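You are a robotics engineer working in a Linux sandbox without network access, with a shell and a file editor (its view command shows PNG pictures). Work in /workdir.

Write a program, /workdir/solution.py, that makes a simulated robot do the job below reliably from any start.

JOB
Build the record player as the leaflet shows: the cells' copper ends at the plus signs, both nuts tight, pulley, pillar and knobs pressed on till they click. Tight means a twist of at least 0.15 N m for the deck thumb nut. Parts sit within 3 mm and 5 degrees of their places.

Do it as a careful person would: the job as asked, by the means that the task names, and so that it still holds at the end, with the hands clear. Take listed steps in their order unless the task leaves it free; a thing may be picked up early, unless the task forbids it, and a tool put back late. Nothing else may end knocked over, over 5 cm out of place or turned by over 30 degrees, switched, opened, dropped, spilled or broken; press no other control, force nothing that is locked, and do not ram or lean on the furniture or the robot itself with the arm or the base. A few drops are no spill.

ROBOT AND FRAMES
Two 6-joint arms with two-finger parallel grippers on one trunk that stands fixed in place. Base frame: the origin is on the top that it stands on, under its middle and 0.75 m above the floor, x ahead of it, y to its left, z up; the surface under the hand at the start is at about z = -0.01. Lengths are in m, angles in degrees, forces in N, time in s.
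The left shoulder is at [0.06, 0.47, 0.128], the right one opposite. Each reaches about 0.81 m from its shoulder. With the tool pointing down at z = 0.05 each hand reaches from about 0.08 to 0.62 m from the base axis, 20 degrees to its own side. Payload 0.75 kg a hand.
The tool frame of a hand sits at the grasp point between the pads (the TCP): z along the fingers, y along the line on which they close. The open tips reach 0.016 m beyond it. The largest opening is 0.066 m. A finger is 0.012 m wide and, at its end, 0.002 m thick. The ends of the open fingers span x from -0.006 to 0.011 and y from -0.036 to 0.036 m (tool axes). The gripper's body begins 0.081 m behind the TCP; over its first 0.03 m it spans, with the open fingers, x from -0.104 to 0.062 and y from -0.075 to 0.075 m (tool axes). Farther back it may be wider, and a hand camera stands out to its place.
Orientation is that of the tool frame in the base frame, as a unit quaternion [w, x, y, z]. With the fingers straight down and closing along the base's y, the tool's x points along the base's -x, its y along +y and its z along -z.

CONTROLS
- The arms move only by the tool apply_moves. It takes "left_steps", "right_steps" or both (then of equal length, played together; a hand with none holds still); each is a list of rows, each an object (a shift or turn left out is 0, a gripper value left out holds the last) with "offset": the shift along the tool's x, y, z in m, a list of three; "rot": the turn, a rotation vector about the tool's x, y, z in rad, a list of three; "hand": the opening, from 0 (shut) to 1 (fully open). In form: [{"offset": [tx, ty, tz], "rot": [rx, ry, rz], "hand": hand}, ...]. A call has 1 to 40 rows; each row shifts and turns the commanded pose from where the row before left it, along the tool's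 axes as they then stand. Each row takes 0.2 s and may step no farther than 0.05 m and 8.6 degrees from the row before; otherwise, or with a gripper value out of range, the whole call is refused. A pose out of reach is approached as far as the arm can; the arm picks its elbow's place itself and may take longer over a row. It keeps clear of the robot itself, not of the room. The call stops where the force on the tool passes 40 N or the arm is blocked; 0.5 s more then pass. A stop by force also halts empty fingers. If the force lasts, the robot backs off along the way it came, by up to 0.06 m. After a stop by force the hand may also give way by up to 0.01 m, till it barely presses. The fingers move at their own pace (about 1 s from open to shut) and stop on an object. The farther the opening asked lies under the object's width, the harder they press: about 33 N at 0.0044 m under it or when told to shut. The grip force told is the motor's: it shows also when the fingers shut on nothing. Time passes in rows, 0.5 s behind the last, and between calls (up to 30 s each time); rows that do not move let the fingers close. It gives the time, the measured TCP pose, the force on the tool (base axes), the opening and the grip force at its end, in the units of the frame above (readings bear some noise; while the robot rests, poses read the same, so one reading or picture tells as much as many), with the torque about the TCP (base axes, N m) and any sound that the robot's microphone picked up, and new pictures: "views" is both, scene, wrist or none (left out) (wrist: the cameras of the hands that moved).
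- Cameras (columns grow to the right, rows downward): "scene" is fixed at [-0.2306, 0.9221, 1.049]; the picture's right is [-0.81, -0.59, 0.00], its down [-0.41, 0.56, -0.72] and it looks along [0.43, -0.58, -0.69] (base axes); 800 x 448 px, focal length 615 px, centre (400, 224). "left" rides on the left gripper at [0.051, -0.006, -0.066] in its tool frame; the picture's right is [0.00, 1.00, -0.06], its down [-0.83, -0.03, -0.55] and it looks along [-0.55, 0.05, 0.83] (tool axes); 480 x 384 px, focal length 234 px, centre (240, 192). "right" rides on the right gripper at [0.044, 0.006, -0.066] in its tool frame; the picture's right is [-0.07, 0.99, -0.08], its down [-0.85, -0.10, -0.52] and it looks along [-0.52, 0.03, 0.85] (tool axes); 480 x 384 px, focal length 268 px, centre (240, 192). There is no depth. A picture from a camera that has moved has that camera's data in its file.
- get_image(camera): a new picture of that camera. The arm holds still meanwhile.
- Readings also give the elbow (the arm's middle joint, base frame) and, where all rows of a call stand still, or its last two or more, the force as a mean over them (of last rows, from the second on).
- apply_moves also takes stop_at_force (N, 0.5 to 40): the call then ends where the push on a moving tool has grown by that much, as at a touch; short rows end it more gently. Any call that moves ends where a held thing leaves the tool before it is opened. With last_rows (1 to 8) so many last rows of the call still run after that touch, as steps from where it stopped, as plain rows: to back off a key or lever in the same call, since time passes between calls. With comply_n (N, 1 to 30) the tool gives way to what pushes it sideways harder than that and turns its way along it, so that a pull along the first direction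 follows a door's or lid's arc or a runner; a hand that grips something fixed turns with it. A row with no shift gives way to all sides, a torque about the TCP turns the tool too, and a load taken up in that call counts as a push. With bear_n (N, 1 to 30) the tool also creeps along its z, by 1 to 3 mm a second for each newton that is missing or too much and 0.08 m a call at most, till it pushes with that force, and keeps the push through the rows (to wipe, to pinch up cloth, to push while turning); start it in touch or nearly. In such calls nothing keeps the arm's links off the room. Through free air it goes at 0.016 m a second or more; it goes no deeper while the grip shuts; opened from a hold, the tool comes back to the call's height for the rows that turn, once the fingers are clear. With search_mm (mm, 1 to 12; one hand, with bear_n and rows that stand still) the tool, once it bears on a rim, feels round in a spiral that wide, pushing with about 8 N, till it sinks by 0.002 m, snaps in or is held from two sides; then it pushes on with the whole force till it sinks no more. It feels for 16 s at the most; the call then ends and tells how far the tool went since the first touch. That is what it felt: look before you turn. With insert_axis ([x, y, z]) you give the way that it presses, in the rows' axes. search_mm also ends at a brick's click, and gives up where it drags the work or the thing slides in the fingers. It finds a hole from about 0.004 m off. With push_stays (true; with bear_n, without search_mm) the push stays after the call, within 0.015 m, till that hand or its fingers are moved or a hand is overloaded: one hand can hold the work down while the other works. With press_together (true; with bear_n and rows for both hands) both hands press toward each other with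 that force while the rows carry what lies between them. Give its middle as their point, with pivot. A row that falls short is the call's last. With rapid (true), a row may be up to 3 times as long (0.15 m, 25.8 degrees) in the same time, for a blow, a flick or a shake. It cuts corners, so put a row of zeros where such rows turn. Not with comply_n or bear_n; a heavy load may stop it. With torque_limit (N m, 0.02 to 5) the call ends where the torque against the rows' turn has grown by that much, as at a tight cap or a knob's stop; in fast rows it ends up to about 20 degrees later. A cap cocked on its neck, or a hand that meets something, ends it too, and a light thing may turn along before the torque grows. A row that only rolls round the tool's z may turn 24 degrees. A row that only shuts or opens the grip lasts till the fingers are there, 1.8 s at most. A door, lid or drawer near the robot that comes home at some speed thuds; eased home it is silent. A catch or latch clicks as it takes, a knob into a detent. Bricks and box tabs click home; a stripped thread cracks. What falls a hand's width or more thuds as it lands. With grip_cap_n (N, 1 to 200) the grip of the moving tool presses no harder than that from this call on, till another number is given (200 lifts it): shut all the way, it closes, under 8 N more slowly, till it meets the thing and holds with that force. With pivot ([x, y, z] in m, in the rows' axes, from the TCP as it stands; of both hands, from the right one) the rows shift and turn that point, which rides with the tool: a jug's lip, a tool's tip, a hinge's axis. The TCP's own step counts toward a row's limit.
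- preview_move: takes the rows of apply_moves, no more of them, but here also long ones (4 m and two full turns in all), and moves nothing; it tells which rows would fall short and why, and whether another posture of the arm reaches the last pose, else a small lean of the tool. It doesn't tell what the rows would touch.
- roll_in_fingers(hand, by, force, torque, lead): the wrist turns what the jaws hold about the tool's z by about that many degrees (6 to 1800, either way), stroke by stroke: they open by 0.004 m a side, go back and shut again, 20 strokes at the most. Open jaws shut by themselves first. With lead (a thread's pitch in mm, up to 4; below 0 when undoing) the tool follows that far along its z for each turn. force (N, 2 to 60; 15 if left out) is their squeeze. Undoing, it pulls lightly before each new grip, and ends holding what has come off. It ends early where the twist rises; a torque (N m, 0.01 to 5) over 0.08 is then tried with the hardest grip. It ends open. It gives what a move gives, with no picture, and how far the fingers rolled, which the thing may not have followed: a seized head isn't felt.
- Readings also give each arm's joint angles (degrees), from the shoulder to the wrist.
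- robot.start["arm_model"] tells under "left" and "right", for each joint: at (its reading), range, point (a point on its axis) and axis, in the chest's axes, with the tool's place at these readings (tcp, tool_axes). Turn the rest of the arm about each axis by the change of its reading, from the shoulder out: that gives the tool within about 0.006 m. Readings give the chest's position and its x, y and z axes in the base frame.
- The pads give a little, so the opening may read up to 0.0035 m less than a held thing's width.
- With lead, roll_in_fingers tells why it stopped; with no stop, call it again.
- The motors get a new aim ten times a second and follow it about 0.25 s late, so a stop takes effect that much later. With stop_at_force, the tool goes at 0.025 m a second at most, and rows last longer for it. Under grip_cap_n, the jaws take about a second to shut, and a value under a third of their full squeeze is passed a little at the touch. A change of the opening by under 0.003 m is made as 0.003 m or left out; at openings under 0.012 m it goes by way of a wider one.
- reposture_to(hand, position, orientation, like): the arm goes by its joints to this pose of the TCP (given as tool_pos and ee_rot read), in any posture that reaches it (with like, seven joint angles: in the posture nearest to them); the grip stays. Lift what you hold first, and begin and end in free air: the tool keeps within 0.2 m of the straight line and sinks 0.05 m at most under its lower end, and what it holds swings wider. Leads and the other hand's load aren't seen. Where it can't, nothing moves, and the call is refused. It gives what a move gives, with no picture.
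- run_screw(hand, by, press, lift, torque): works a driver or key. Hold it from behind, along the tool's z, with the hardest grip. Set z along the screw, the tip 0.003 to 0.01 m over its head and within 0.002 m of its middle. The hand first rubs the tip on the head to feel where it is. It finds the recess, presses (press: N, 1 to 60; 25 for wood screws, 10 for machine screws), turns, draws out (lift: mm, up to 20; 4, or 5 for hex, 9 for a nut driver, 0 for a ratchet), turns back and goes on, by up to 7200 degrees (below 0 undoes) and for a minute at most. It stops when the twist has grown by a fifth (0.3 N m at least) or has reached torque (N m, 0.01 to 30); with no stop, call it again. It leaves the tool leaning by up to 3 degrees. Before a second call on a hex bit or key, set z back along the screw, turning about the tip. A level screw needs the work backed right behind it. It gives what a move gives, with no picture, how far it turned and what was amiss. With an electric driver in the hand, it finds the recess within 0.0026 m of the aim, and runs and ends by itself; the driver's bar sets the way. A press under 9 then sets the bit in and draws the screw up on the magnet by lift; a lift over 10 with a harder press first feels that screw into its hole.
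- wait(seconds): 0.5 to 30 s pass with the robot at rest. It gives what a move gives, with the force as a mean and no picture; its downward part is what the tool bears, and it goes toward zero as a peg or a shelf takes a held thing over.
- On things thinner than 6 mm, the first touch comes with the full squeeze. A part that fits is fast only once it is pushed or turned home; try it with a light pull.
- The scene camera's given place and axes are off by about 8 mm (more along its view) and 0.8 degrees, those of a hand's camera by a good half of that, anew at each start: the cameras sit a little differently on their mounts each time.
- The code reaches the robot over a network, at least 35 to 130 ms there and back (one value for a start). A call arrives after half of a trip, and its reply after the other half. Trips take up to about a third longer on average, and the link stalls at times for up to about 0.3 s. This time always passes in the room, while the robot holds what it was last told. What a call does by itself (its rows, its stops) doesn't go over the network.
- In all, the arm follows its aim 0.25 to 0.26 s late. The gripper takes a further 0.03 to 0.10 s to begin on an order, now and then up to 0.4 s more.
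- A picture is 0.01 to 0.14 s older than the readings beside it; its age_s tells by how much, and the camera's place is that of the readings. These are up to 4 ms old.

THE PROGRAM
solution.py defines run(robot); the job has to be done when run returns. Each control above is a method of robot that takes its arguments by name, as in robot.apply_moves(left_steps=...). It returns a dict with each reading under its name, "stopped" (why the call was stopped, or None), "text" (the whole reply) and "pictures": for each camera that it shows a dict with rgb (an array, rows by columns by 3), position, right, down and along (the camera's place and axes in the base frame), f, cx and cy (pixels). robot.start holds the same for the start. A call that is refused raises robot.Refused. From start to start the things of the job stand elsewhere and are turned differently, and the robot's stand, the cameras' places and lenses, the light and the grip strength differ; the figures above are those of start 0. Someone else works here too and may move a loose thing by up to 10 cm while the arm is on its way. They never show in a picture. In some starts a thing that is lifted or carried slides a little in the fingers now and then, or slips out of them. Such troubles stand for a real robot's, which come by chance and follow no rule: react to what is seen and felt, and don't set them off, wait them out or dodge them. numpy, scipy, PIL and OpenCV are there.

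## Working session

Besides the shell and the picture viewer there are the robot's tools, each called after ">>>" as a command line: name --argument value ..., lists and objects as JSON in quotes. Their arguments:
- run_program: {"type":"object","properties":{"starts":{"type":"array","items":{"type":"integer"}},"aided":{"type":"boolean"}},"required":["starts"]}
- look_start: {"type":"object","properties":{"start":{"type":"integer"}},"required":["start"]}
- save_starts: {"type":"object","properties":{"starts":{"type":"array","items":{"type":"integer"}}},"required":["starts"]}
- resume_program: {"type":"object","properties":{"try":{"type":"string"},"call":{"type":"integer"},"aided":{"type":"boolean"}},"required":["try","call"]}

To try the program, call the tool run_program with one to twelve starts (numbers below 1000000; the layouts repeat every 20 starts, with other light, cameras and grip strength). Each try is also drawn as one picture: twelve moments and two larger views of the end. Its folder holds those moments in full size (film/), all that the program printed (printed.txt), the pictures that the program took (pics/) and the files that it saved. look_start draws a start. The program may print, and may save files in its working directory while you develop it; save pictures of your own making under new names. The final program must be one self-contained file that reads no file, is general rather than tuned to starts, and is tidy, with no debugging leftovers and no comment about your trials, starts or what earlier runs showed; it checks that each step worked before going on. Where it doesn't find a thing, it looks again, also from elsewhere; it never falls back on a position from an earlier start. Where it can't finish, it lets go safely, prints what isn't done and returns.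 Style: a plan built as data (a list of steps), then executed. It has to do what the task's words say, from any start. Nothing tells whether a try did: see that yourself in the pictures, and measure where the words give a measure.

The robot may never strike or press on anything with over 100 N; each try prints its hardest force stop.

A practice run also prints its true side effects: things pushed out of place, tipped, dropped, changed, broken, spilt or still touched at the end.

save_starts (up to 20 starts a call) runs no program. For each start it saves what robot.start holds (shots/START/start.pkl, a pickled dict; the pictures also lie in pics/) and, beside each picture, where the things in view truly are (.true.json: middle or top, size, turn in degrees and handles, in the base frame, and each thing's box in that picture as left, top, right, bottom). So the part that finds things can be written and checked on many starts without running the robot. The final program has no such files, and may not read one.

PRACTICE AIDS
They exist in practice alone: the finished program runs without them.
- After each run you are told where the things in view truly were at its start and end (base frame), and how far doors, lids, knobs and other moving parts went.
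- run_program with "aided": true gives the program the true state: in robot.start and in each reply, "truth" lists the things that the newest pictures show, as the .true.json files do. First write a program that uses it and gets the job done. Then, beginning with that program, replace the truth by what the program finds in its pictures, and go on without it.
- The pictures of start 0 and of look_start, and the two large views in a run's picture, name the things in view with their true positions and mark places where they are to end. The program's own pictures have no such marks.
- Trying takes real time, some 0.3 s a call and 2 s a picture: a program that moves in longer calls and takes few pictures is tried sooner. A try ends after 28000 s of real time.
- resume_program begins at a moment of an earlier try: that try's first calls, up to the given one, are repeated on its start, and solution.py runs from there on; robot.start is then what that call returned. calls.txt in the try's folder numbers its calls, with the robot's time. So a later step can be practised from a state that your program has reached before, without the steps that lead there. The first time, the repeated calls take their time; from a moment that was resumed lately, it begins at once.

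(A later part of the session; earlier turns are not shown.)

```bash
cd /workdir; cat src/40_arm.py
```

```text
# ---------------------------------------------------------------------------
# The arms: kinematics, sag and friction, and moves
# ---------------------------------------------------------------------------

UPPER_ARM, UPPER_BEND, FOREARM, WRIST_TO_TCP = 0.30586, 0.19596, 0.3, 0.19977
LONGEST_REACH = 0.593       # with a straighter elbow the readings stray from the truth
JOINT_LOW = np.radians([-170, -100, 30, -120, 12, -171])
JOINT_HIGH = np.radians([170, 67, 160, 120, 123, 171])
STIFFNESS = np.array([70.0, 360, 340, 70, 70, 10])          # N m / rad
FRICTION = np.radians([0.24, 0.2, 0.3, 0.06, 0.07, 0.3])    # the lag of each unloaded joint
FRICTION_PER_LOAD = np.radians([0, 0.06, 0.06, 0, 0, 0])
WIGGLE = 0.65 * DEG         # a roll that makes the motors take up steps too small to be followed alone
TOUCH, FIRM, HARD = 7.0, 30.0, 37.0     # pushes as read (N), of which the joints' friction takes about 3
FULL_OPENING = 0.066
FINGERTIP = 15.9 * MM       # along the tool's z
PAD_MIDDLE, PAD_HALF = 3.7 * MM, 5.1 * MM       # along the tool's x
BETWEEN_PADS = np.array([PAD_MIDDLE, 0, FINGERTIP - 3 * MM])
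DOWN = np.diag([-1.0, 1, -1])


def about(axis, angles):
    """Rotations about a coordinate axis, for an array of angles."""
    i, j = (axis + 1) % 3, (axis + 2) % 3
    out = np.zeros(np.shape(angles) + (3, 3))
    out[..., axis, axis] = 1
    out[..., i, i] = out[..., j, j] = np.cos(angles)
    out[..., j, i] = np.sin(angles)
    out[..., i, j] = -out[..., j, i]
    return out


def leaning(yaw, lean=0.0):
    """Tool axes with the fingers down, the camera looking along yaw and the tips swung that way by lean."""
    return about(2, yaw) @ about(1, -np.asarray(lean)) @ DOWN


class Chain:
    """The nominal kinematics of one arm; joints and poses may come in batches."""

    def __init__(self, shoulder):
        self.shoulder = np.array(shoulder, float)

    def links(self, joints):
        """A point on each joint's axis, the axes, and the tool's pose."""
        q = np.moveaxis(joints, -1, 0)
        waist = about(2, q[0])
        elbow = self.shoulder + UPPER_ARM * (waist @ about(1, q[1] + UPPER_BEND))[..., 2]
        forearm = waist @ about(1, q[1] + q[2]) @ about(2, q[3])
        wrist = elbow + FOREARM * forearm[..., 2]
        tool = np.zeros(q.shape[1:] + (4, 4)) + np.eye(4)
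        tool[..., :3, :3] = forearm @ about(1, q[4]) @ about(2, q[5])
        tool[..., :3, 3] = wrist + WRIST_TO_TCP * tool[..., :3, 2]
        shoulder = self.shoulder + 0 * elbow
        axes = waist[..., 2], waist[..., 1], waist[..., 1], forearm[..., 2], forearm[..., 1], tool[..., :3, 2]
        return np.stack([shoulder, shoulder, elbow, wrist, wrist, wrist], -2), np.stack(axes, -2), tool

    def tool(self, joints):
        return self.links(joints)[2]

    def jacobian(self, joints):
        points, axes, tool = self.links(joints)
        return np.c_[np.cross(axes, tool[:3, 3] - points), axes].T

    def gravity(self, joints, load=0.0):
        """The torque of the arm's own weight and of a load (kg) on each joint."""
        points, axes, tool = self.links(joints)
        shoulder, _, elbow, wrist = points[:4]
        torque = np.zeros(6)
        for kilos, centre, carried_by in ((0.8, shoulder + 0.68 * (elbow - shoulder), 2),
                                          (0.74, elbow + 0.63 * (wrist - elbow), 3),
                                          (0.8, wrist + tool[:3, :3] @ (-0.012, 0, 0.085), 5), (load, tool[:3, 3], 5)):
            torque[:carried_by] += dot(np.cross(centre - points, -9.81 * kilos * EZ), axes)[:carried_by]
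        return torque

    def joints(self, tool):
        """Joint angles for a tool pose; out of reach, the elbow comes out straighter than its limit."""
        x, y, z = np.moveaxis(tool[..., :3, 3] - WRIST_TO_TCP * tool[..., :3, 2] - self.shoulder, -1, 0)
        cosine = (x * x + y * y + z * z - UPPER_ARM ** 2 - FOREARM ** 2) / (2 * UPPER_ARM * FOREARM)
        bend = np.arccos(np.clip(cosine, -1, 1))
        lift = np.arctan2(np.hypot(x, y), z) - np.arctan2(FOREARM * np.sin(bend), UPPER_ARM + FOREARM * np.cos(bend))
        waist = np.arctan2(y, x)
        rest = np.swapaxes(about(2, waist) @ about(1, lift + bend), -1, -2) @ tool[..., :3, :3]
        return np.stack([waist, lift - UPPER_BEND, bend + UPPER_BEND,
                         np.arctan2(rest[..., 1, 2], rest[..., 0, 2]), np.arccos(np.clip(rest[..., 2, 2], -1, 1)),
                         np.arctan2(rest[..., 2, 1], -rest[..., 2, 0])], -1)


class Trouble(Exception):
    """A step did not go as planned; it may be tried again."""


class Resisted(Trouble):
    """A move was stopped by force or torque."""


class Arm:
    """One arm. Joint angles are the motors' readings; poses are true ones, as far as the arm is calibrated."""

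    def __init__(self, robot, name):
        self.robot, self.name = robot, name
        model = robot.start["arm_model"][name]
        self.chain = Chain(np.add(model["point"][1], (0, 0, robot.start["chest position"][2])))
        self.side = np.sign(self.chain.shoulder[1])
        self.zero_error = np.zeros(6)       # true joint angles minus their readings
        self.stand_error = self.wrist_error = np.eye(4)
        self.lag = np.zeros((2, 6))         # what the friction model misses, going down and going up
        self.held = self.hold = self.grip = None    # the part in the fingers, by what, and its pose in the tool frame
        self.clicks, self.pops = 0, []      # how often something clicked home, and where something popped loose
        self.read(robot.start)
        self.aim, self.sure_of_aim = self.joints - self.sag(self.joints), False
        shot = robot.start["pictures"][name]
        axes = Rotation.from_matrix(np.transpose([shot["right"], shot["down"], shot["along"]])).as_matrix()
        self.mount = inverse(self.tool) @ pose(shot["position"], axes)      # the camera in the tool frame

    def call(self, control, **arguments):
        try:
            return getattr(self.robot, control)(**arguments)
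        except self.robot.Refused as refusal:
            raise Trouble(f"{control} was refused: {refusal}") from None

    def read(self, reply):
        """Take in a reply; the finely given tool place sharpens the rounded joint angles."""
        value = {key[len(self.name) + 1:]: item for key, item in reply.items() if key.startswith(self.name + "_")}
        self.posture = value["joint angles"]
        rough = np.radians(np.delete(self.posture, 2)) * np.where((1, 0, 0, 1, 0, 1), -self.side, 1)
        tool = self.chain.tool(rough)
        rows = np.vstack([self.chain.jacobian(rough)[:3] / (0.08 * MM), np.eye(6) / (0.03 * DEG)])
        miss = np.r_[(value["tool_pos"] - tool[:3, 3]) / (0.08 * MM), np.zeros(6)]
        self.joints = rough + np.linalg.lstsq(rows, miss, rcond=None)[0]
        self.force = np.array(value.get("mean force", value["ft_force"]), float)
        self.torque = np.array(value["ft_torque"], float)
        self.opening, self.squeeze = value["grip_width"], value["grip_force"]

    @property
    def tool(self):
        return self.tool_at(self.joints)

    @property
    def twist(self):
        """The torque with which the wrist turns clockwise."""
        return -self.torque @ self.tool[:3, 2]

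    def tool_at(self, joints):
        return self.stand_error @ self.chain.tool(joints + self.zero_error) @ self.wrist_error

    def joints_for(self, tool):
        return self.chain.joints(inverse(self.stand_error) @ tool @ inverse(self.wrist_error)) - self.zero_error

    def reaches(self, tool):
        joints = self.joints_for(tool)
        return ((joints > JOINT_LOW) & (joints < JOINT_HIGH)).all(-1)

    def sag(self, joints):
        return self.chain.gravity(joints, self.held.kind.kilos if self.held else 0.0) / STIFFNESS

    def friction(self, joints):
        return FRICTION + FRICTION_PER_LOAD * abs(self.chain.gravity(joints))

    def lead(self, joints, way):
        """How far the aim must lie from these joint angles for each joint to arrive going that way."""
        return way * self.friction(joints) + abs(way) * np.where(way > 0, self.lag[1], self.lag[0]) - self.sag(joints)

    def send(self, aims, opening=None, rest=0, **options):
        """Lead the motors' aim through these joint angles, one row each unless a step is too long for that."""
        rows, poses, widest = [], [self.chain.tool(self.aim)], (24 if options.get("rapid") else 8) * DEG
        for aim in aims:
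            step = to_twist(inverse(poses[-1]) @ self.chain.tool(aim))
            count = int(max(norm(step[:3]) / 0.045, norm(step[3:]) / widest, abs(aim - self.aim).max() / 0.5)) + 1
            poses += list(self.chain.tool(np.linspace(self.aim, aim, count + 1)[1:]))
            self.aim = np.array(aim)
        for before, after in zip(poses, poses[1:]):
            step = to_twist(inverse(before) @ after)
            rows.append({"offset": step[:3].tolist(), "rot": step[3:].tolist()})
        rows += [{} for _ in range(max(rest, not rows))]
        if opening is not None:
            rows[len(aims) // 3]["hand"] = float(np.clip(opening / FULL_OPENING, 0, 1))
        for first in range(0, len(rows), 40):
            reply = self.call("apply_moves", **{self.name + "_steps": rows[first:first + 40]}, **options)
            self.read(reply)
            heard = " ".join(line for line in reply["text"].splitlines() if line.startswith("heard"))
            self.clicks += "snap" in heard or "click" in heard
            self.pops += [self.tool[:3, 3]] * ("pop" in heard)
            if reply["stopped"] or "out of reach" in reply["text"]:
                self.aim, self.sure_of_aim = self.joints - self.sag(self.joints), False
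                reason = reply["stopped"] or f"out of the {self.name} arm's reach"
                raise (Resisted if "force" in reason or "torque" in reason else Trouble)(reason)

    def confirm_aim(self):
        """Rows are relative, so after a stop of either arm the aim is set anew; the hand must be in free air."""
        if not self.sure_of_aim:
            tool = self.chain.tool(self.aim)
            quaternion = np.roll(Rotation.from_matrix(tool[:3, :3]).as_quat(), 1)
            self.read(self.call("reposture_to", hand=self.name, position=tool[:3, 3].tolist(),
                                orientation=quaternion.tolist(), like=list(self.posture)))
            self.sure_of_aim = True

    def aims_along(self, path):
        """Aims that lie ahead of these joint angles by the sag and the friction; and each joint's last run."""
        aims, before, run = [], self.joints, np.zeros(6)
        slack = 0.7 * self.friction(before)
        idle = np.clip(self.aim - before + self.sag(before), -slack, slack)
        for joints in path:
            step = (joints - before) * (abs(joints - before) > 0.025 * DEG)
            run, before = np.where(step * run < 0, 0, run) + step, before + step
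            aims.append(joints + self.lead(joints, np.sign(run)) + idle * (run == 0))
        return np.array(aims), run

    def follow(self, path, **options):
        """Move through free air along joint angles, and learn from where the arm comes to rest."""
        aims, run = self.aims_along(path)
        self.send(aims, **options)
        miss = np.clip(path[-1] - self.joints, -0.5 * DEG, 0.5 * DEG)
        self.lag[(run > 0).astype(int), range(6)] += 0.4 * miss * (abs(run) > 0.3 * DEG) * self.sure_of_aim
        self.lag = np.clip(self.lag, -0.6 * DEG, 0.6 * DEG)

    def nudge(self, aims, force):
        """Three small steps of the aim, with a force to push with on top."""
        push = force @ self.chain.jacobian(self.joints + self.zero_error)[:3] / STIFFNESS
        self.send(aims + push + np.outer((WIGGLE, -WIGGLE, 0), np.eye(6)[5]))

    def creep(self, tool, force=np.zeros(3)):
        """Make for a pose close by, which something may bar."""
        goal = np.clip(self.joints_for(tool), JOINT_LOW, JOINT_HIGH)
        self.nudge(self.aims_along(self.joints + np.outer((0.4, 0.8, 1.0), goal - self.joints))[0], force)

    def settle(self, tool, tolerance):
        """Creep through free air till the tool is at the pose."""
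        beyond = np.zeros(3)
        for _ in range(6):
            self.creep(shifted(tool, beyond))
            miss = (tool - self.tool)[:3, 3]
            if norm(miss / tolerance) < 1:
                break
            beyond += 0.5 * miss

    def advance(self, goal, way, limit=TOUCH):
        """Creep that way, yielding to the sides, till the goal is passed, the push reaches the limit or it clicks.

        Returns the distance that is left.
        """
        push, left, heard, stalled = 0.0, (goal - self.tool)[:3, 3] @ way, self.clicks, False
        while left > 0 and self.clicks == heard:
            if stalled:
                more = np.clip(min(0.8 * (limit + self.force @ way), -self.force @ way), 2.5, 7)
                self.nudge(self.aim, more * way)
                push += more
            else:
                push = max(push - 3, 0)
                self.creep(pose(self.tool[:3, 3] + 2.5 * MM * way, goal[:3, :3]), push * way)
            before, left = left, (goal - self.tool)[:3, 3] @ way
            stalled = before - left < 0.8 * MM
            if stalled and (-self.force @ way > limit or push >= 1.5 * limit):
                break
        return left

    def go(self, stations, pace=1.0, **options):
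        """Move through joint angles at an even pace, easing in and out."""
        corners = [self.joints] + list(stations)
        fine = np.vstack([np.linspace(a, b, 12) for a, b in zip(corners, corners[1:])])
        tools = self.chain.tool(fine)
        turns = Rotation.from_matrix(np.swapaxes(tools[:-1, :3, :3], 1, 2) @ tools[1:, :3, :3]).magnitude()
        shifts = np.diff(tools[:, :3, 3], axis=0) * (1, 1, 2)
        length = np.r_[0, np.cumsum(np.maximum(norm(shifts) / 0.04, turns / (7 * DEG)) + 1e-9)] / pace
        speed = np.r_[0.4, np.ones(int(length[-1])), 0.6, 0.25, 0.08] if length[-1] > 0.1 else np.array([0.7, 0.3])
        marks = np.cumsum(speed) / speed.sum() * length[-1]
        self.follow(np.transpose([np.interp(marks, length, column) for column in fine.T]), **options)

    def slide(self, tool, **options):
        """Move in a straight line to a tool pose."""
        step = to_twist(inverse(self.tool) @ tool)
        shares = np.linspace(0, 1, 2 + int(norm(step[:3]) / 0.01))[1:]
        stations = [self.joints_for(self.tool @ from_twist(share * step)) for share in shares]
        self.go(np.clip(stations, JOINT_LOW, JOINT_HIGH), **options)

    def fingers(self, opening):
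        self.send([], opening=opening, rest=2)

    def shut_on(self, width):
        """Shut the fingers; tells whether they hold something of this width."""
        self.send([], opening=0.0, rest=2)
        if self.opening > width:
            self.send([], rest=3)
        return -4.5 * MM < self.opening - width < 2 * MM

    def picture(self):
        return HandView(self, self.call("get_image", camera=self.name)["pictures"][self.name])


class HandView(View):
    """A hand camera's picture, with the arm's readings at that moment."""

    def __init__(self, arm, shot):
        super().__init__(shot["rgb"], shot["f"], (shot["cx"], shot["cy"]), arm.mount)
        self.arm, self.joints, self.opening = arm, arm.joints, arm.opening
        self.place()

    def place(self):
        """Apply the arm's present calibration, and mask the fingers."""
        self.pose = self.arm.mount
        self.free = np.ones_like(self.free)
        for side, beam in itertools.product((1, -1), FINGER_BEAMS):
            corners = np.array([(x, side * (self.opening / 2 / MM + y), z)
                                for z, *edges, thick in beam for x in edges for y in (0, thick)]) * MM
            cv2.fillConvexPoly(self.free, cv2.convexHull(np.rint(self.project(corners)).astype(np.int32)), 0)
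        self.free = cv2.erode(self.free, np.ones((5, 5)), borderValue=0)
        self.tool = self.arm.tool_at(self.joints)
        self.pose = self.tool @ self.arm.mount


# Cross-sections of a finger's beams and bridge: z, from x, to x, thickness (mm, tool axes).
FINGER_BEAMS = (((15.9, -1.5, 8.8, 0.9), (-5.3, -4.9, 4.7, 8), (-35, -9.6, 0, 16.5), (-62, -15, -5, 19)),
                ((15.9, -1.5, 8.8, 0.9), (-5.3, 4.7, 14.1, 7.5), (-38, 13.5, 22.5, 17.5)),
                ((-38, 13.5, 22.5, 17.5), (-47, 20, 31, 20), (-60, 20, 31, 20)),
                ((-55, -14, 30, 20), (-70, -14, 24, 20)))
```

```bash
cd /workdir; cat src/80_steps.py
```

```text
# ---------------------------------------------------------------------------
# The plan, and how its steps are carried out
# ---------------------------------------------------------------------------

@dataclass(frozen=True, eq=False)
class Joint:
    """How a part goes into its seat."""
    touch: float        # the push with which it is felt in (N)
    push: float         # the push with which it is seated (N)
    beyond: float       # how far past a contact the hand may aim


LOOSE, THREAD = Joint(TOUCH, TOUCH, 4 * MM), Joint(TOUCH, TOUCH, 4 * MM)
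SNUG, CLICK = Joint(TOUCH, 2 * TOUCH, 1.5 * MM), Joint(TOUCH, FIRM, 4 * MM)
SIDEWAYS = Joint(0, 0, 1.5 * MM)


@dataclass(frozen=True)
class Step:
    what: str
    kind: Kind
    base: Kind                  # what it goes on
    seat: tuple                 # where its origin ends, in the base's frame (mm)
    depth: float                # how far it goes from its first touch to its seat (mm)
    entry: float                # how far it must sink under a light touch to count as having found its way in
    fit: Joint
    axis: tuple = (0, 0, 1)     # the part's z in the base's frame
    out: tuple = (0, 0, 1)      # the side from which it comes


PLAN = [
    Step("speaker in its ring", SPEAKER, CASE, (*SPEAKER_AXIS, FLOOR), 6, 3, LOOSE),
    Step("motor in its ring", MOTOR, CASE, (*MOTOR_AXIS, FLOOR), 8, 4.5, LOOSE),
    Step("first cell, copper end at the plus sign", CELL, CASE, (*HOLDERS[0], 22.3), 11, 0, SNUG, (1, 0, 0)),
    Step("second cell, copper end at the plus sign", CELL, CASE, (*HOLDERS[1], 22.3), 11, 0, SNUG, (1, 0, 0)),
    Step("deck over the studs", DECK, CASE, (0, 0, DECK_TOP), 16.5, 11, LOOSE),
    Step("first nut tight", NUT, DECK, (*STUDS[0], 0), 12.2, 4.5, THREAD),
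    Step("second nut tight", NUT, DECK, (*STUDS[1], 0), 12.2, 4.5, THREAD),
    Step("pillar pressed in", PILLAR, DECK, (*PILLAR_AXIS, -10), 10, 3, CLICK),
    Step("pulley pressed on", PULLEY, MOTOR, (0, 0, 44), 9, 3, CLICK),
    Step("first knob pressed on", KNOB, DECK, (*KNOB_SHAFTS[0], 3), 9, 3, CLICK),
    Step("second knob pressed on", KNOB, DECK, (*KNOB_SHAFTS[1], 3), 9, 3, CLICK),
    Step("idler on its pin", IDLER, DECK, (*IDLER_AXIS, 5), 9.5, 5, LOOSE),
    Step("platter on its boss", PLATTER, DECK, (*PLATTER_AXIS, 5.4), 10, 6, LOOSE),
    Step("tone arm on the pillar and in its rest", TONE_ARM, DECK, (*PILLAR_AXIS, 16.2), 14, 4.5, LOOSE,
         (0, -0.02, 1)),
    Step("counterweight on the tone arm", WEIGHT, TONE_ARM, (0, 16, TUBE_HEIGHT), 18.4, 8, SIDEWAYS,
         (0, 1, 0), (0, 1, 0)),
]

PITCH = 1.0 * MM        # of the studs' thread
TIGHT = 0.15            # N m
IDLE_TWIST = 0.12       # what the wrist's own friction adds to a twist, till it is measured


def rolled(tool, roll):
    """The tool turned about the line from the wrist to the point between the pads."""
    return tool @ turned(np.eye(4), turn(unit(BETWEEN_PADS + WRIST_TO_TCP * EZ) * roll), BETWEEN_PADS)


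class Builder(Handler):

    def __init__(self, robot):
        super().__init__(robot)
        self.done = {}      # each part that is home, and its step

    def find_kit(self, plan):
        views = self.survey()
        self.scene = Scene(self.arms, views)
        self.scene.discover([step.kind for step in plan if step.kind is not DECK] + [STAND], views)

    def base(self, step):
        return next(part for part in self.scene.built if part.kind is step.base)

    def way_out(self, step):
        return self.base(step).pose[:3, :3] @ step.out

    def seats(self, step, part):
        """The poses at which the part may end."""
        seat = self.base(step).pose @ pose(np.multiply(step.seat, self.scene.unit), swing(EZ, step.axis))
        return [seat, upside_down(part.shape, seat)] if step.kind.two_way else [seat]

    def way_left(self, step, part, where):
        return apply(where - self.seats(step, part)[0], part.shape.middle) @ self.way_out(step)

    def near_seat(self, step, part):
        """Poses on the way into the seat, if the part is thought to be about there."""
        poses = [shifted(self.seats(step, part)[0], rise * MM * self.way_out(step))
                 for rise in np.arange(0, step.depth, 3.5)]
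        return poses if norm(apply(poses[0], part.shape.middle) - part.middle) < 0.04 else []

    def rise(self, step, part):
        """How far the part stands out of its seat; None unless it is squarely on its way in."""
        seat, out = max(self.seats(step, part), key=lambda seat: seat[:3, 2] @ part.pose[:3, 2]), self.way_out(step)
        if part.kind.is_round:
            seat = pose(seat[:3, 3], swing(part.pose[:3, 2], seat[:3, 2]) @ part.pose[:3, :3])
        offsets = apply(part.pose - seat, part.shape.edges[:, :3])
        along = offsets @ out
        square = norm(offsets - np.outer(along, out)).max() < 5 * MM and np.ptp(along) < 5 * MM
        return along.mean() if square and -4 * MM < along.mean() < (step.depth - 1) * self.scene.unit else None

    def choose(self, step):
        scene = self.scene
        loose = [part for part in scene.parts if part.kind is step.kind and part not in scene.built]
        loose = loose or scene.discover([step.kind], self.survey())
        if not loose:
            raise Trouble(f"no {step.kind.name} was found")
        return min(loose, key=lambda part: norm(part.middle - self.seats(step, part)[0][:3, 3]))

    def carry_out(self, step):
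        """Look at the part and do what it needs next, till it is seen or felt to be home."""
        scene, part = self.scene, self.choose(step)
        finish = {SNUG: self.tamp, CLICK: self.tamp, THREAD: self.screw_down}.get(step.fit, self.push_home)
        for _ in range(14):
            try:
                self.inspect(part, lambda: self.near_seat(step, part))
                rise = self.rise(step, part)
                if rise is None:
                    home = self.bring(step, part)
                else:
                    home = step.fit not in (CLICK, THREAD) and rise < 1.8 * MM or finish(step, part)
                if home:
                    part.pose = self.seats(step, part)[0]
                    scene.built.append(part)
                    self.done[part] = step
                    return
            except Trouble as trouble:
                print(f"{step.what}: {trouble}; looking again")
                self.free_hands()
                self.inspect(scene.plate)
        raise Trouble(f"the {step.kind.name} would not go home")

    def mend(self):
        """Press home again whatever was heard to pop loose."""
        clicked = [part for part, step in self.done.items() if step.fit is CLICK]
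        places = [arm.pops.pop() for arm in self.arms for _ in list(arm.pops)]
        for part in {min(clicked, key=lambda part: norm(part.middle - place)) for place in places if clicked}:
            self.inspect(self.scene.plate)
            if not any(self.tamp(self.done[part], part) for _ in range(2)):
                print(f"The {part.kind.name} was pressed again, but did not click.")

    def bring(self, step, part):
        """Take the part one leg of its way: to its seat, or to a place for a new grip. Tells whether it clicked."""
        scene, leave = self.scene, (step.depth + 3) * MM * self.way_out(step)
        easy_lean = (10 if step.fit is THREAD else 25) * DEG
        costs = np.min([[grip_costs(scene, arm, part, seat, leave, easy_lean) for arm in self.arms]
                        for seat in self.seats(step, part)], 0)
        costs[:, [hold.spare for hold in part.kind.holds]] = np.inf
        arm, hold, grip, rest = route(scene, self.arms, part, costs)
        self.pick(arm, part, hold, grip)
        if rest is not None:
            return self.put_down(arm, rest)
        self.insert(arm, step, self.best_turn(arm, self.seats(step, part), leave, easy_lean))
        return self.press(arm, step)

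    def insert(self, arm, step, seat):
        """Bring the held part before its seat, line it up by sight and feel it in."""
        scene, base, out = self.scene, self.base(step), self.way_out(step)
        seat = inverse(base.pose) @ shifted(seat, step.depth * scene.unit * out)

        def mouth(gap=0.0):
            return shifted(base.pose @ seat @ inverse(arm.grip), gap * out)

        self.travel(arm, shifted(mouth(5 * MM), 0.03 * EZ))
        for spread in (None, 1.0 * MM, 1.4 * MM, 2.0 * MM):
            view = arm.picture()
            self.check_grip(arm, view)
            if not scene.sight(scene.plate, [view]) and step.kind not in (DECK, PLATTER) and not spread:
                raise Trouble("the case is not where it was")
            if base is not scene.plate:
                scene.sight(base, [view])
            if spread:
                arm.slide(mouth(3 * MM), pace=0.4)
                if self.feel_in(arm, mouth(), step, spread):
                    return
            arm.slide(mouth(7 * MM), pace=0.4, rest=1)
        raise Trouble(f"the {step.kind.name} did not find its seat")

    def feel_in(self, arm, mouth, step, spread):
        """Try the likeliest places round the mouth; tells whether the part sank in."""
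        way = -self.way_out(step)
        across = swing(EZ, way)[:, :2]
        spots = np.array(list(itertools.product(np.arange(-20, 21) * 0.25 * MM, repeat=2)))
        chance, drift = np.exp(-0.5 * (norm(spots) / spread) ** 2), np.zeros(2)
        for _ in range(8):
            spot = spots[chance.argmax()]
            line = shifted(mouth, across @ (spot - drift))
            arm.settle(shifted(line, -2.5 * MM * way), 2 * MM)
            arm.creep(line)
            landed = (arm.tool - mouth)[:3, 3] @ across
            arm.creep(shifted(line, step.fit.beyond * way))
            if arm.advance(shifted(mouth, step.entry * MM * way), way, step.fit.touch) <= 0:
                return True
            drift = np.clip(drift + 0.3 * (landed - spot), -1.5 * MM, 1.5 * MM)
            for tried in (landed, (arm.tool - mouth)[:3, 3] @ across):
                chance *= 1 - 0.6 * np.exp(-2 * (norm(spots - tried) / spread) ** 2)
        return False

    def bear_on(self, arm, goal, way, limit):
        """Push that way, as far as the goal or as hard as the limit; tells whether it clicked."""
        heard = arm.clicks
        with suppress(Resisted):
            arm.advance(goal, way, limit)
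        return arm.clicks > heard

    def press(self, arm, step):
        """Push the held part home and let go; tells whether a part that should click did."""
        way, left = -self.way_out(step), self.way_left(step, arm.held, arm.tool @ arm.grip)
        clicked = self.bear_on(arm, shifted(arm.tool, (left + step.fit.beyond) * way), way, step.fit.push)
        self.let_go(arm)
        return clicked and step.fit is CLICK

    def grip_in_place(self, part, easy_lean):
        return cheapest_grip(self.arms, part, [grip_costs(self.scene, arm, part, part.pose, easy_lean=easy_lean * DEG)
                                               for arm in self.arms])

    def push_home(self, step, part):
        arm, hold, grip = self.grip_in_place(part, 25)
        self.pick(arm, part, hold, grip)
        return self.press(arm, step)

    def tamp(self, step, part):
        """Press on the part with the shut fingertips, crosswise if it lies; tells whether it clicked as it should."""
        def touching(rotation, gap=0.0):
            return pose(part.middle + (top + gap) * EZ - rotation @ (PAD_MIDDLE, 0, FINGERTIP), rotation)

        scene, heights = self.scene, np.arange(0, 40, 0.25) * MM
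        top = max(heights[thing.distance(part.middle + np.outer(heights, EZ)) < 0].max(initial=0)
                  for thing in [part] + scene.built)
        rotations = leaning(SPINS, PITCHES[abs(PITCHES) < 40 * DEG, None]).reshape(-1, 3, 3)
        tools = np.array([touching(rotation, 3 * MM) for rotation in rotations])
        costs = [tool_costs(scene, arm, tools, 0, scene.all_but(part), HOVER * EZ, 8 * DEG)
                 + 20 * (rotations[:, :, 0] @ part.pose[:3, 2]) ** 2 for arm in self.arms]
        hand, index = cheapest(costs, f"no hand can press on the {part.kind.name}")
        arm, rotation = self.arms[hand], rotations[index]
        self.travel(arm, touching(rotation, 15 * MM), opening=0.045)
        if part in scene.built:
            scene.sight(scene.plate, [arm.picture()])
        else:
            self.follow_up(arm, part)
        arm.shut_on(0)
        arm.slide(touching(rotation, 5 * MM), pace=0.4)
        arm.settle(touching(rotation, 2.5 * MM), np.multiply((1, 1, 3), MM))
        goal = touching(rotation, -self.way_left(step, part, part.pose) - step.fit.beyond)
        clicked = self.bear_on(arm, goal, -EZ, HARD if step.fit is CLICK else FIRM)
        arm.slide(shifted(arm.tool, HOVER * EZ), pace=0.4)
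        return clicked and step.fit is CLICK

    def stroke(self, arm, centre):
        """Tool poses of the longest free clockwise turn with this point between the pads."""
        wrist, pads = apply(arm.tool, -WRIST_TO_TCP * EZ), apply(arm.tool, BETWEEN_PADS)
        tool = shifted(turned(arm.tool, swing(pads - wrist, centre - wrist), pads), centre - pads)
        rolls = np.radians(np.arange(-160, 161, 20)) - arm.joints[5]
        tools = np.array([rolled(tool, roll) for roll in rolls])
        gaps = self.scene.clearance(tools, hand_spheres(arm, FULL_OPENING), []).min(1)
        nearest = abs(rolls).argmin()
        spans = ndimage.label(gaps >= min(gaps[nearest], 5 * MM))[0]
        return tools[spans == spans[nearest]]

    def take_nut(self, arm, nut, width):
        """Turn the open hand back and grip the nut; returns the tool poses of the next stroke."""
        path = arm.joints_for(self.stroke(arm, nut.middle + 2 * MM * EZ))
        arm.follow(path[path[:, 5] < max(arm.joints[5], path[0, 5] + DEG)][::-1], rapid=True, rest=1)
        self.follow_up(arm, nut, 0.2)
        tools = self.stroke(arm, nut.middle + MM * EZ)
        arm.settle(tools[0], 1.5 * MM)
        if not arm.shut_on(width):
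            raise Trouble("the fingers missed the nut")
        return tools

    def screw_down(self, step, nut):
        """Run the nut down stroke by stroke, and tighten it; tells whether it is tight."""
        arm, hold, grip = self.grip_in_place(nut, 4)
        self.hover(arm, nut, hold, grip)
        arm.slide(shifted(nut.pose @ grip, 2 * MM * EZ), pace=0.4)
        width, idle_twists, twist, wanted = hold.width * self.scene.unit, [IDLE_TWIST], 0.0, 1.6 * TIGHT
        for _ in range(14):
            tools = self.take_nut(arm, nut, width)
            left, start = max(self.way_left(step, nut, nut.pose), 0), arm.joints[5]
            tools[:, 2, 3] -= np.linspace(0, min(left, PITCH * len(tools) / 18), len(tools))
            if twist < TIGHT / 2 and self.runs_free(arm, tools, left, np.median(idle_twists)):
                idle_twists.append(arm.twist)
            else:
                twist = self.tighten(arm, nut, np.median(idle_twists))
                wanted = max(wanted - 0.15 * TIGHT * (twist > TIGHT / 2), 1.1 * TIGHT)
            nut.pose = shifted(nut.pose, -min(PITCH * (arm.joints[5] - start) / (2 * np.pi), left) * EZ)
            arm.creep(arm.tool)
            arm.fingers(width + PLAY)
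            if twist > wanted:
                break
        arm.slide(shifted(arm.tool, HOVER * EZ), pace=0.4)
        self.inspect(self.scene.plate)
        return twist > wanted and self.way_left(step, nut, nut.pose) < 2.5 * MM

    def runs_free(self, arm, tools, left, idle_twist):
        """Make a stroke, slowly if the nut is nearly down; tells whether nothing resisted."""
        try:
            arm.follow(arm.joints_for(tools), rapid=bool(left > 1.3 * MM), torque_limit=0.06)
        except Resisted:
            return False
        return arm.twist < idle_twist + TIGHT / 2

    def tighten(self, arm, nut, idle_twist):
        """Turn on in small steps, as long as the pads stay on the nut; returns the twist that it took."""
        twists = [0.0, 0.0]
        while len(twists) < 20 and np.mean(sorted(twists)[-2:]) < 1.7 * TIGHT and arm.aim[5] < JOINT_HIGH[5] - 3 * DEG:
            arm.send([arm.chain.joints(rolled(arm.chain.tool(arm.aim), 2.5 * DEG))])
            twists.append(arm.twist - idle_twist)
            if abs(apply(inverse(arm.tool), nut.middle)[0] - PAD_MIDDLE) > 0.6 * PAD_HALF:
                break
        return np.mean(sorted(twists)[-2:])


def run(robot):
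    builder, left = Builder(robot), list(PLAN)
    try:
        builder.find_kit(PLAN)
        while left:
            builder.carry_out(left[0])
            builder.mend()
            print("Done:", left.pop(0).what)
    except Trouble as trouble:
        print(f"Gave up: {trouble}. Not done:", "; ".join(step.what for step in left))
    with suppress(Trouble):
        builder.free_hands()
    for arm in builder.arms:
        with suppress(Trouble):
            builder.park(arm)
```

```bash
cd /workdir; cat src/70_handle.py src/60_plan.py
```

```text
# ---------------------------------------------------------------------------
# Looking for parts, taking them up and setting them down
# ---------------------------------------------------------------------------

# Hand poses about an arm's own shoulder: bearing toward the middle, radius, height, roll and lean.
PARKED = (-5, 0.23, 0.24, 0, 0)
SURVEY = ((40, 0.36, 0.22, 0, 10), (62, 0.47, 0.19, -50, 10), (68, 0.44, 0.19, 10, -10), (80, 0.35, 0.21, 25, -10),
          (85, 0.26, 0.19, -80, -5), (72, 0.22, 0.21, -5, -15), (52, 0.31, 0.19, 110, -5), (35, 0.21, 0.21, 0, -12),
          (22, 0.30, 0.19, -110, -5), (5, 0.23, 0.20, 30, -5), (0, 0.36, 0.21, -15, -5), (5, 0.48, 0.19, 75, -5),
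          (12, 0.48, 0.19, -10, -5), (26, 0.40, 0.20, 0, -10), (42, 0.44, 0.20, -110, -10),
          (55, 0.42, 0.20, 115, -10), (50, 0.52, 0.16, 5, 5), (52, 0.36, 0.16, -25, 25))


def posture(arm, bearing, radius, height, roll, lean):
    yaw = -arm.side * bearing * DEG
    place = np.r_[arm.chain.shoulder[:2] + radius * np.array([np.cos(yaw), np.sin(yaw)]), height]
    return arm.chain.joints(pose(place, leaning(yaw - arm.side * roll * DEG, lean * DEG)))


class Handler:
    """Both arms and the scene; one arm works at a time."""

    def __init__(self, robot):
        self.arms = [Arm(robot, name) for name in HANDS]
        self.scene = None
        for arm in self.arms:
            arm.confirm_aim()

    def survey(self):
        """Pictures of the whole workplace, from well above it."""
        views = []
        for arm in self.arms:
            self.park(arm)
        for arm in self.arms:
            for station in SURVEY:
                arm.go([posture(arm, *station)], opening=FULL_OPENING, rest=1)
                views.append(arm.picture())
            self.park(arm)
        return views

    def park(self, arm):
        goal = posture(arm, *PARKED)
        if abs(goal - arm.joints).max() > 3 * DEG:
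            arm.go(way_to(self.scene, arm, goal) if self.scene else [goal])

    def travel(self, arm, tool, **options):
        for other in self.arms:
            if other is not arm:
                self.park(other)
                other.sure_of_aim = False
        arm.go(way_to(self.scene, arm, nearest_reach(arm, tool)), rest=1, **options)
        arm.confirm_aim()

    def look_at(self, points, standoff, count):
        """Pictures of the points from several sides, by the arm that is better placed."""
        options = [(viewpoints(self.scene, arm, points, standoff, count), arm) for arm in self.arms if not arm.held]
        chosen, arm = min(options, key=lambda option: sum(cost - 50 for cost, _ in option[0])
                          + 4 * norm(option[1].tool[:3, 3] - points.mean(0)))
        views = []
        for _, tool in chosen:
            self.travel(arm, tool, opening=FULL_OPENING)
            views.append(arm.picture())
        if not views:
            raise Trouble("no hand camera gets near enough")
        return views

    def inspect(self, part, expected=lambda: ()):
        """Measure how a part lies; if it is not there any more, look for it."""
        scene, size = self.scene, norm(np.ptp(part.shape.edges[:, :3], axis=0))
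        for _ in range(3):
            sides = 4 if part.kind is KNOB and part.pose[2, 2] < 0.9 else 2
            views = self.look_at(part.corners, min(0.055 + 0.4 * size, 0.15), sides)
            if part.kind not in OUTLINES and scene.plate.distance(part.middle[None])[0] < 0.035:
                scene.sight(scene.plate, views)
            if scene.measure(part, views, expected()):
                return
            self.seek(part)
        raise Trouble(f"the {part.kind.name} cannot be made out")

    def seek(self, part):
        """Find a part again: first round its last place, then everywhere."""
        scene, last = self.scene, part.middle
        last[2] = scene.ground(last)
        views = self.look_at(last + 0.06 * CROSS, 0.17, 4)
        if not scene.find_again(part, views, last, 0.16) and not scene.find_again(part, views + self.survey()):
            raise Trouble(f"the {part.kind.name} is lost")

    def follow_up(self, arm, part, height_doubt=0.5):
        """Correct the place of a part under the open hand, as that hand sees it."""
        trust = trusting(part.pose, np.multiply((1.2, 1.2, height_doubt), MM), np.radians([0.3, 0.3, 2]))
        fit = fit_shape(part.shape, [arm.picture()], part.pose, trust, (7, 5, 3, 2),
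                        self.scene.around(part.middle, part))
        if fit.support < 0.35:
            raise Trouble(f"the {part.kind.name} is not where it was")
        part.pose = fit.pose

    def hover(self, arm, part, hold, grip):
        self.travel(arm, shifted(part.pose @ grip, HOVER * EZ), opening=hold.width * self.scene.unit + PLAY)
        self.follow_up(arm, part)

    def pick(self, arm, part, hold, grip):
        self.hover(arm, part, hold, grip)
        arm.slide(shifted(part.pose @ grip, 10 * MM * EZ), pace=0.4)
        arm.creep(shifted(part.pose @ grip, 4 * MM * EZ))
        arm.settle(part.pose @ grip, np.multiply((1.8, 1.8, 1.2), MM))
        if not arm.shut_on(hold.width * self.scene.unit):
            raise Trouble(f"the fingers missed the {part.kind.name}")
        arm.held, arm.hold, arm.grip = part, hold, inverse(arm.tool) @ part.pose
        arm.grip[1, 3] -= apply(arm.grip, np.multiply(hold.middle, self.scene.unit))[1]

    def has_lost(self, arm):
        return arm.opening < arm.hold.width * self.scene.unit - 4.5 * MM

    def check_grip(self, arm, view):
        """Measure how the part sits in the fingers, where it may have slid."""
        if self.has_lost(arm):
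            raise Trouble(f"the {arm.held.kind.name} has slipped out")

        def fit_from(slide, shift, pitch):
            trust = trusting(arm.grip, np.multiply(shift, MM), np.radians([0.5, pitch, 0.5]))
            return fit_shape(arm.held.shape, views, shifted(arm.grip, slide * MM * across), trust, (5, 4, 3, 2))

        views, across = [view.seen_from(view.tool)], unit(np.cross(EY, BETWEEN_PADS - arm.mount[:3, 3]))
        steady = fit_from(0, (1, 0.2, 0.3), 1)
        slid = max((fit_from(slide, (2, 0.2, 2), 3) for slide in (-7, -4.5, -2, 2, 4.5, 7)), key=lambda fit: fit.support)
        has_slid = abs((slid.pose - arm.grip)[:3, 3] @ across) > 1.5 * MM and slid.support > steady.support + 0.1
        arm.grip = slid.pose if has_slid else steady.pose

    def best_turn(self, arm, poses, leave, easy_lean=25 * DEG):
        """Of these poses for the held part, and all their turns if it is round, the one that suits the arm best."""
        part = arm.held
        poses = np.array([where @ pose(rotation=spin) for where in poses
                          for spin in about(2, SPINS if part.kind.is_round else SPINS[:1])])
        costs = tool_costs(self.scene, arm, poses @ inverse(arm.grip), arm.opening + PLAY, self.scene.all_but(part),
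                           leave, easy_lean)
        return poses[cheapest(costs, f"the hand cannot bring the {part.kind.name} there")]

    def let_go(self, arm, leave=0.02 * EZ):
        """Take the strain off the part, open the fingers and draw back."""
        arm.held.pose = arm.tool @ arm.grip
        arm.held = None
        arm.creep(arm.tool)
        arm.fingers(arm.hold.width * self.scene.unit + PLAY)
        arm.slide(shifted(arm.tool, leave), pace=0.4)

    def put_down(self, arm, where):
        where = self.best_turn(arm, [where], 0.012 * EZ)
        self.travel(arm, shifted(where @ inverse(arm.grip), HOVER * EZ))
        self.check_grip(arm, arm.picture())
        arm.slide(shifted(where @ inverse(arm.grip), 4 * MM * EZ), pace=0.4)
        arm.advance(shifted(where @ inverse(arm.grip), -5 * MM * EZ), -EZ)
        self.let_go(arm)

    def free_hands(self):
        """After trouble: put back what a hand still carries, and let go of anything else."""
        for arm in self.arms:
            if arm.held and self.has_lost(arm):
                part, where, arm.held = arm.held, arm.tool @ arm.grip, None
                part.pose = resting(part.shape, where[:3, :3], np.r_[where[:2, 3], self.scene.ground(where[:3, 3])])
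            if arm.held:
                self.put_down(arm, arm.held.pose)
            elif arm.squeeze > 3:
                arm.fingers(arm.opening + PLAY)
# ---------------------------------------------------------------------------
# Planning grips, viewpoints and ways
# ---------------------------------------------------------------------------

PITCHES = np.radians(np.add.outer((-180, -90, 0, 90), (-37, -29, -21, -14, -8, -4, 0, 4, 8, 14, 21, 29, 37, 45))).ravel()
SPINS = np.radians(np.arange(0, 360, 10))
PLAY = 10 * MM          # how much wider than a part the fingers open
HOVER = 25 * MM
REGRIP_COST = 4.0


def hand_spheres(arm, opening):
    """Spheres that cover the hand with a margin: centre in the tool frame, and radius."""
    rows = [(0, 0, -125, 42), (0, 0, -165, 42), (0, 0, -200, 48), (45, 0, -100, 25), (-50, 0, -112, 28)]
    rows += [(x, y, -122, 33) for x in (-65, -86) for y in (-12, 12)]
    rows += [(x, y, -93, 20) for x in (-13, 18) for y in range(-64, 65, 16)]
    rows += [(*apply(arm.mount, -8 * MM * EZ) / MM, 25)]
    for side, back in itertools.product((1, -1), (88, 74, 58, 44, 33, 24, 16, 10, 5, 0.6)):
        radius = min(0.9 + 0.307 * back, 20) / 2
        for x in np.linspace(-1.5 - 0.17 * back + radius, 8.8 + 0.28 * back - radius, 3):
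            rows.append((x, side * (opening / 2 / MM + radius), FINGERTIP / MM - back, radius + 0.6 + 0.06 * back))
    return np.array(rows) * MM


def strain(arm, tools):
    """How awkward each tool pose is for the arm; infinite out of reach."""
    elbow, twist, bend, roll = np.moveaxis(np.degrees(arm.joints_for(tools)), -1, 0)[2:]
    excess = ((56 - elbow) / 12, (42 - elbow) / 4, (elbow - 140) / 15, abs(twist) / 70, (40 - bend) / 15,
              (abs(roll) - 90) / 90)
    span = (tools[..., :3, 3] - WRIST_TO_TCP * tools[..., :3, 2] - arm.chain.shoulder)[..., :2]
    to_trunk = -arm.chain.shoulder[:2]
    past_trunk = norm(span * np.clip(span @ to_trunk / dot(span, span), 0, 1)[..., None] - to_trunk) > 0.09
    return np.where(arm.reaches(tools) & past_trunk, sum(np.maximum(term, 0) ** 2 for term in excess), np.inf)


def grips_on(part):
    """Tool poses in the part's frame, by hold, pitch about the closing line and spin about the hold's axis."""
    grips = np.zeros((len(part.kind.holds), len(PITCHES), len(SPINS), 4, 4)) + np.eye(4)
    slant = abs(wrap(4 * PITCHES)) / 4
    for tools, hold in zip(grips, part.kind.holds):
        tools[..., :3, :3] = swing(EZ, hold.axis) @ leaning(SPINS, PITCHES[:, None])
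        bites = (hold.bite * part.shape.unit - PAD_HALF * np.sin(slant)) / np.cos(slant)
        tools[..., :3, 3] = (np.multiply(hold.middle, part.shape.unit) - PAD_MIDDLE * tools[..., :3, 0]
                             - (FINGERTIP - bites)[:, None, None] * tools[..., :3, 2])
    return grips


def tool_costs(scene, arm, tools, opening, things, leave, easy_lean=25 * DEG):
    """The cost of each tool pose among these things; the arm must also reach it shifted by `leave`."""
    lean, roll = angle(tools[..., :3, 2], -EZ), np.arcsin(np.clip(tools[..., 2, 1], -1, 1))
    costs = (strain(arm, tools) + strain(arm, tools + pose(leave) - np.eye(4))) / 2
    costs += np.where(lean < 58 * DEG, (lean / easy_lean) ** 2 + (roll / (15 * DEG)) ** 2, np.inf)
    possible, spheres = np.isfinite(costs), hand_spheres(arm, opening)
    gaps = scene.clearance(tools[possible], spheres, things)
    tight = np.maximum(1 - gaps / (0.6 * MM + 0.5 * spheres[:, 3]), 0).max(1)
    costs[possible] += np.where((gaps > -1.2 * MM - 0.2 * spheres[:, 3]).all(1), 3 * tight ** 3, np.inf)
    return costs


def grip_costs(scene, arm, part, where, leave=0.012 * EZ, easy_lean=25 * DEG):
    """The cost of each grip on the part at this pose."""
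    things = scene.all_but(part) + [Thing(part.kind, part.shape, where)]
    tools = where @ grips_on(part)
    costs = np.full(tools.shape[:3], np.inf)
    for rank, hold in enumerate(part.kind.holds):
        spins = hold.one_way * abs(np.cos(SPINS)) < (0.1 if hold.spare else 0.8)
        costs[rank][:, spins] = (
            tool_costs(scene, arm, tools[rank][:, spins], hold.width * scene.unit + PLAY, things, leave, easy_lean)
            + 30 * hold.one_way * np.cos(SPINS[spins]) ** 2 + 3 * rank + 5 * hold.spare)
    return costs


def cheapest(costs, complaint):
    if not np.isfinite(np.min(costs)):
        raise Trouble(complaint)
    return np.unravel_index(np.argmin(costs), np.shape(costs))


def cheapest_grip(arms, part, costs):
    """The arm, the hold and the grip that cost least."""
    index = cheapest(costs, f"no hand can take the {part.kind.name} as needed")
    return arms[index[0]], part.kind.holds[index[1]], grips_on(part)[index[1:]]


def free_places(scene, part, count=3):
    """Bare, level places between the arms where the part may be set down."""
    radius = norm(part.shape.edges[:, :3] - part.shape.middle).max()
    ground = scene.ground(GRID)
    points, size = GRID + ground[..., None] * EZ, 2 * int((0.8 * radius + 6 * MM) / GRID_STEP) + 1
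    room = np.min([thing.distance(points + 0.03 * EZ) for thing in scene.fixtures + scene.parts if thing is not part], 0)
    uneven = ndimage.maximum_filter(ground, size) - ndimage.minimum_filter(ground, size)
    cost = (norm(GRID - (0.26, 0, 0)) / 0.15 + 4 * ndimage.maximum_filter(scene.clutter, size) + uneven / (2 * MM)
            + ndimage.maximum_filter(np.maximum(0.029 - room, 0), size + 4) / (4 * MM))
    inside_case = abs(ground - scene.case.pose[2, 3] - FLOOR * scene.unit) < 1e-6
    return [points[cell] for cell in peaks(np.exp(-cost) * ~inside_case, 0.06, count)]


def resting_poses(scene, part):
    """Poses in which the part may wait for a new grip."""
    poses = []
    for place, tilt in itertools.product(free_places(scene, part), part.kind.rests):
        for yaw in SPINS[:1] if part.kind.is_round and not tilt else SPINS[::4]:
            rotation = about(2, yaw) @ about(1, tilt * DEG)
            poses.append(resting(part.shape, rotation, place - rotation @ part.shape.middle * (1, 1, 0)))
    return poses


def is_askew(part, where):
    """Whether a part at this pose is too slanted to go straight to its seat."""
    return part.kind is not CELL and abs(wrap(4 * angle(where[:3, 2], EZ))) / 4 > 7 * DEG


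def route(scene, arms, part, seat_costs):
    """The next leg of the part's cheapest way to its seat: arm, hold, grip and the pose to rest at (None for the seat).

    `seat_costs` holds the cost of each grip at the seat, for each arm.
    """
    def any_spin(costs):
        all_round = np.array([part.kind.is_round and not hold.one_way for hold in part.kind.holds])
        return np.where(all_round[:, None, None], costs.min(-1, keepdims=True), costs)

    here = np.array([grip_costs(scene, arm, part, part.pose) for arm in arms])
    options = [(here + any_spin(seat_costs) + 20 * is_askew(part, part.pose), None)]
    if options[0][0].min() > REGRIP_COST + 1:
        poses = resting_poses(scene, part)
        regrips = REGRIP_COST * np.array([1 + is_askew(part, where) for where in poses])
        there = any_spin(np.array([[grip_costs(scene, arm, part, where) for arm in arms] for where in poses]))
        flat = there.reshape(len(poses), -1)
        onward = (flat + any_spin(seat_costs).ravel()).min(1) + regrips
        onward = np.minimum(onward, [((flat + costs).min(1) + onward).min() for costs in flat] + regrips)
        options += [(here + costs + rest, where) for costs, rest, where in zip(there, onward, poses)]
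    costs, where = min(options, key=lambda option: option[0].min())
    return *cheapest_grip(arms, part, costs), where


def viewpoints(scene, arm, points, standoff, count):
    """Tool poses whose camera sees the points from different sides."""
    point = points.mean(0)
    rotations = leaning(SPINS[::2], np.radians([-30, -15, 0, 15, 30, 45])[:, None]).reshape(-1, 3, 3)
    tools = np.array([pose(point - rotation @ (PAD_MIDDLE, 0, standoff), rotation) for rotation in rotations])
    eyes = (tools @ arm.mount)[:, :3, 3]
    cost = strain(arm, tools) + (angle(tools[:, :3, 2], -EZ) / (40 * DEG)) ** 2
    cost[scene.clearance(tools, hand_spheres(arm, FULL_OPENING), scene.parts).min(1) < 8 * MM] = np.inf
    cost += [5 * scene.case.hides([point], eye)[0] for eye in eyes]
    cost -= [8 * scene.outlooks[arm].shows(apply(inverse(tool), points)).mean() for tool in tools]
    chosen, joints = [], arm.joints
    while len(chosen) < count and np.isfinite(cost).any():
        best = np.argmin(cost + 0.25 * abs(arm.joints_for(tools) - joints)[:, 5])
        chosen.append((cost[best], tools[best]))
        cost = cost + 4 * np.exp(-(angle(eyes - point, eyes[best] - point) / (28 * DEG)) ** 2)
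        joints = arm.joints_for(tools[best])
    return chosen


def nearest_reach(arm, tool, reach=LONGEST_REACH):
    """Joint angles for the tool pose, drawn in toward the shoulder as far as the reach needs."""
    wrist = apply(tool, -WRIST_TO_TCP * EZ) - arm.chain.shoulder
    excess = norm(wrist[:2]) - np.sqrt(reach ** 2 - wrist[2] ** 2)
    return np.clip(arm.joints_for(shifted(tool, -max(excess, 0) * unit(wrist * (1, 1, 0)))), JOINT_LOW, JOINT_HIGH)


def climb(arm, joints, height, reach):
    """Stations from these joint angles straight up to a height, and there drawn in to a reach."""
    tool = arm.tool_at(joints)
    rise = max(height - tool[2, 3], 0)
    stations = [nearest_reach(arm, shifted(tool, step * EZ)) for step in np.linspace(0, rise, 2 + int(rise / 0.015))]
    return stations + [nearest_reach(arm, shifted(tool, rise * EZ), reach)]


def way_to(scene, arm, goal):
    """Stations that take the hand and its load up, across and down to these joint angles."""
    spheres = hand_spheres(arm, FULL_OPENING)
    if arm.held:
        points = apply(arm.grip, arm.held.shape.edges[::4, :3])
        spheres = np.vstack([spheres, np.c_[points, np.zeros(len(points))]])
    lowest, options = min(arm.tool[2, 3], arm.tool_at(goal)[2, 3]), []
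    for rise, reach in itertools.product((0, 0.025, 0.05, 0.075, 0.1, 0.13, 0.17), (LONGEST_REACH, 0.52, 0.44)):
        up, down = climb(arm, arm.joints, lowest + rise, reach), climb(arm, goal, lowest + rise, reach)[::-1]
        across = up[-2:] + down[:2]
        tools = arm.tool_at(np.vstack([np.linspace(a, b, n) for a, b, n in zip(across, across[1:], (6, 40, 6))]))
        gap = scene.clearance(tools, spheres, scene.all_but(arm.held)).min()
        options.append((gap - 0.02 * rise, up + down))
        if gap > 18 * MM:
            break
    gap, stations = max(options, key=lambda option: option[0])
    if gap < -4 * MM:
        raise Trouble(f"the {arm.name} hand has no free way")
    return stations
```

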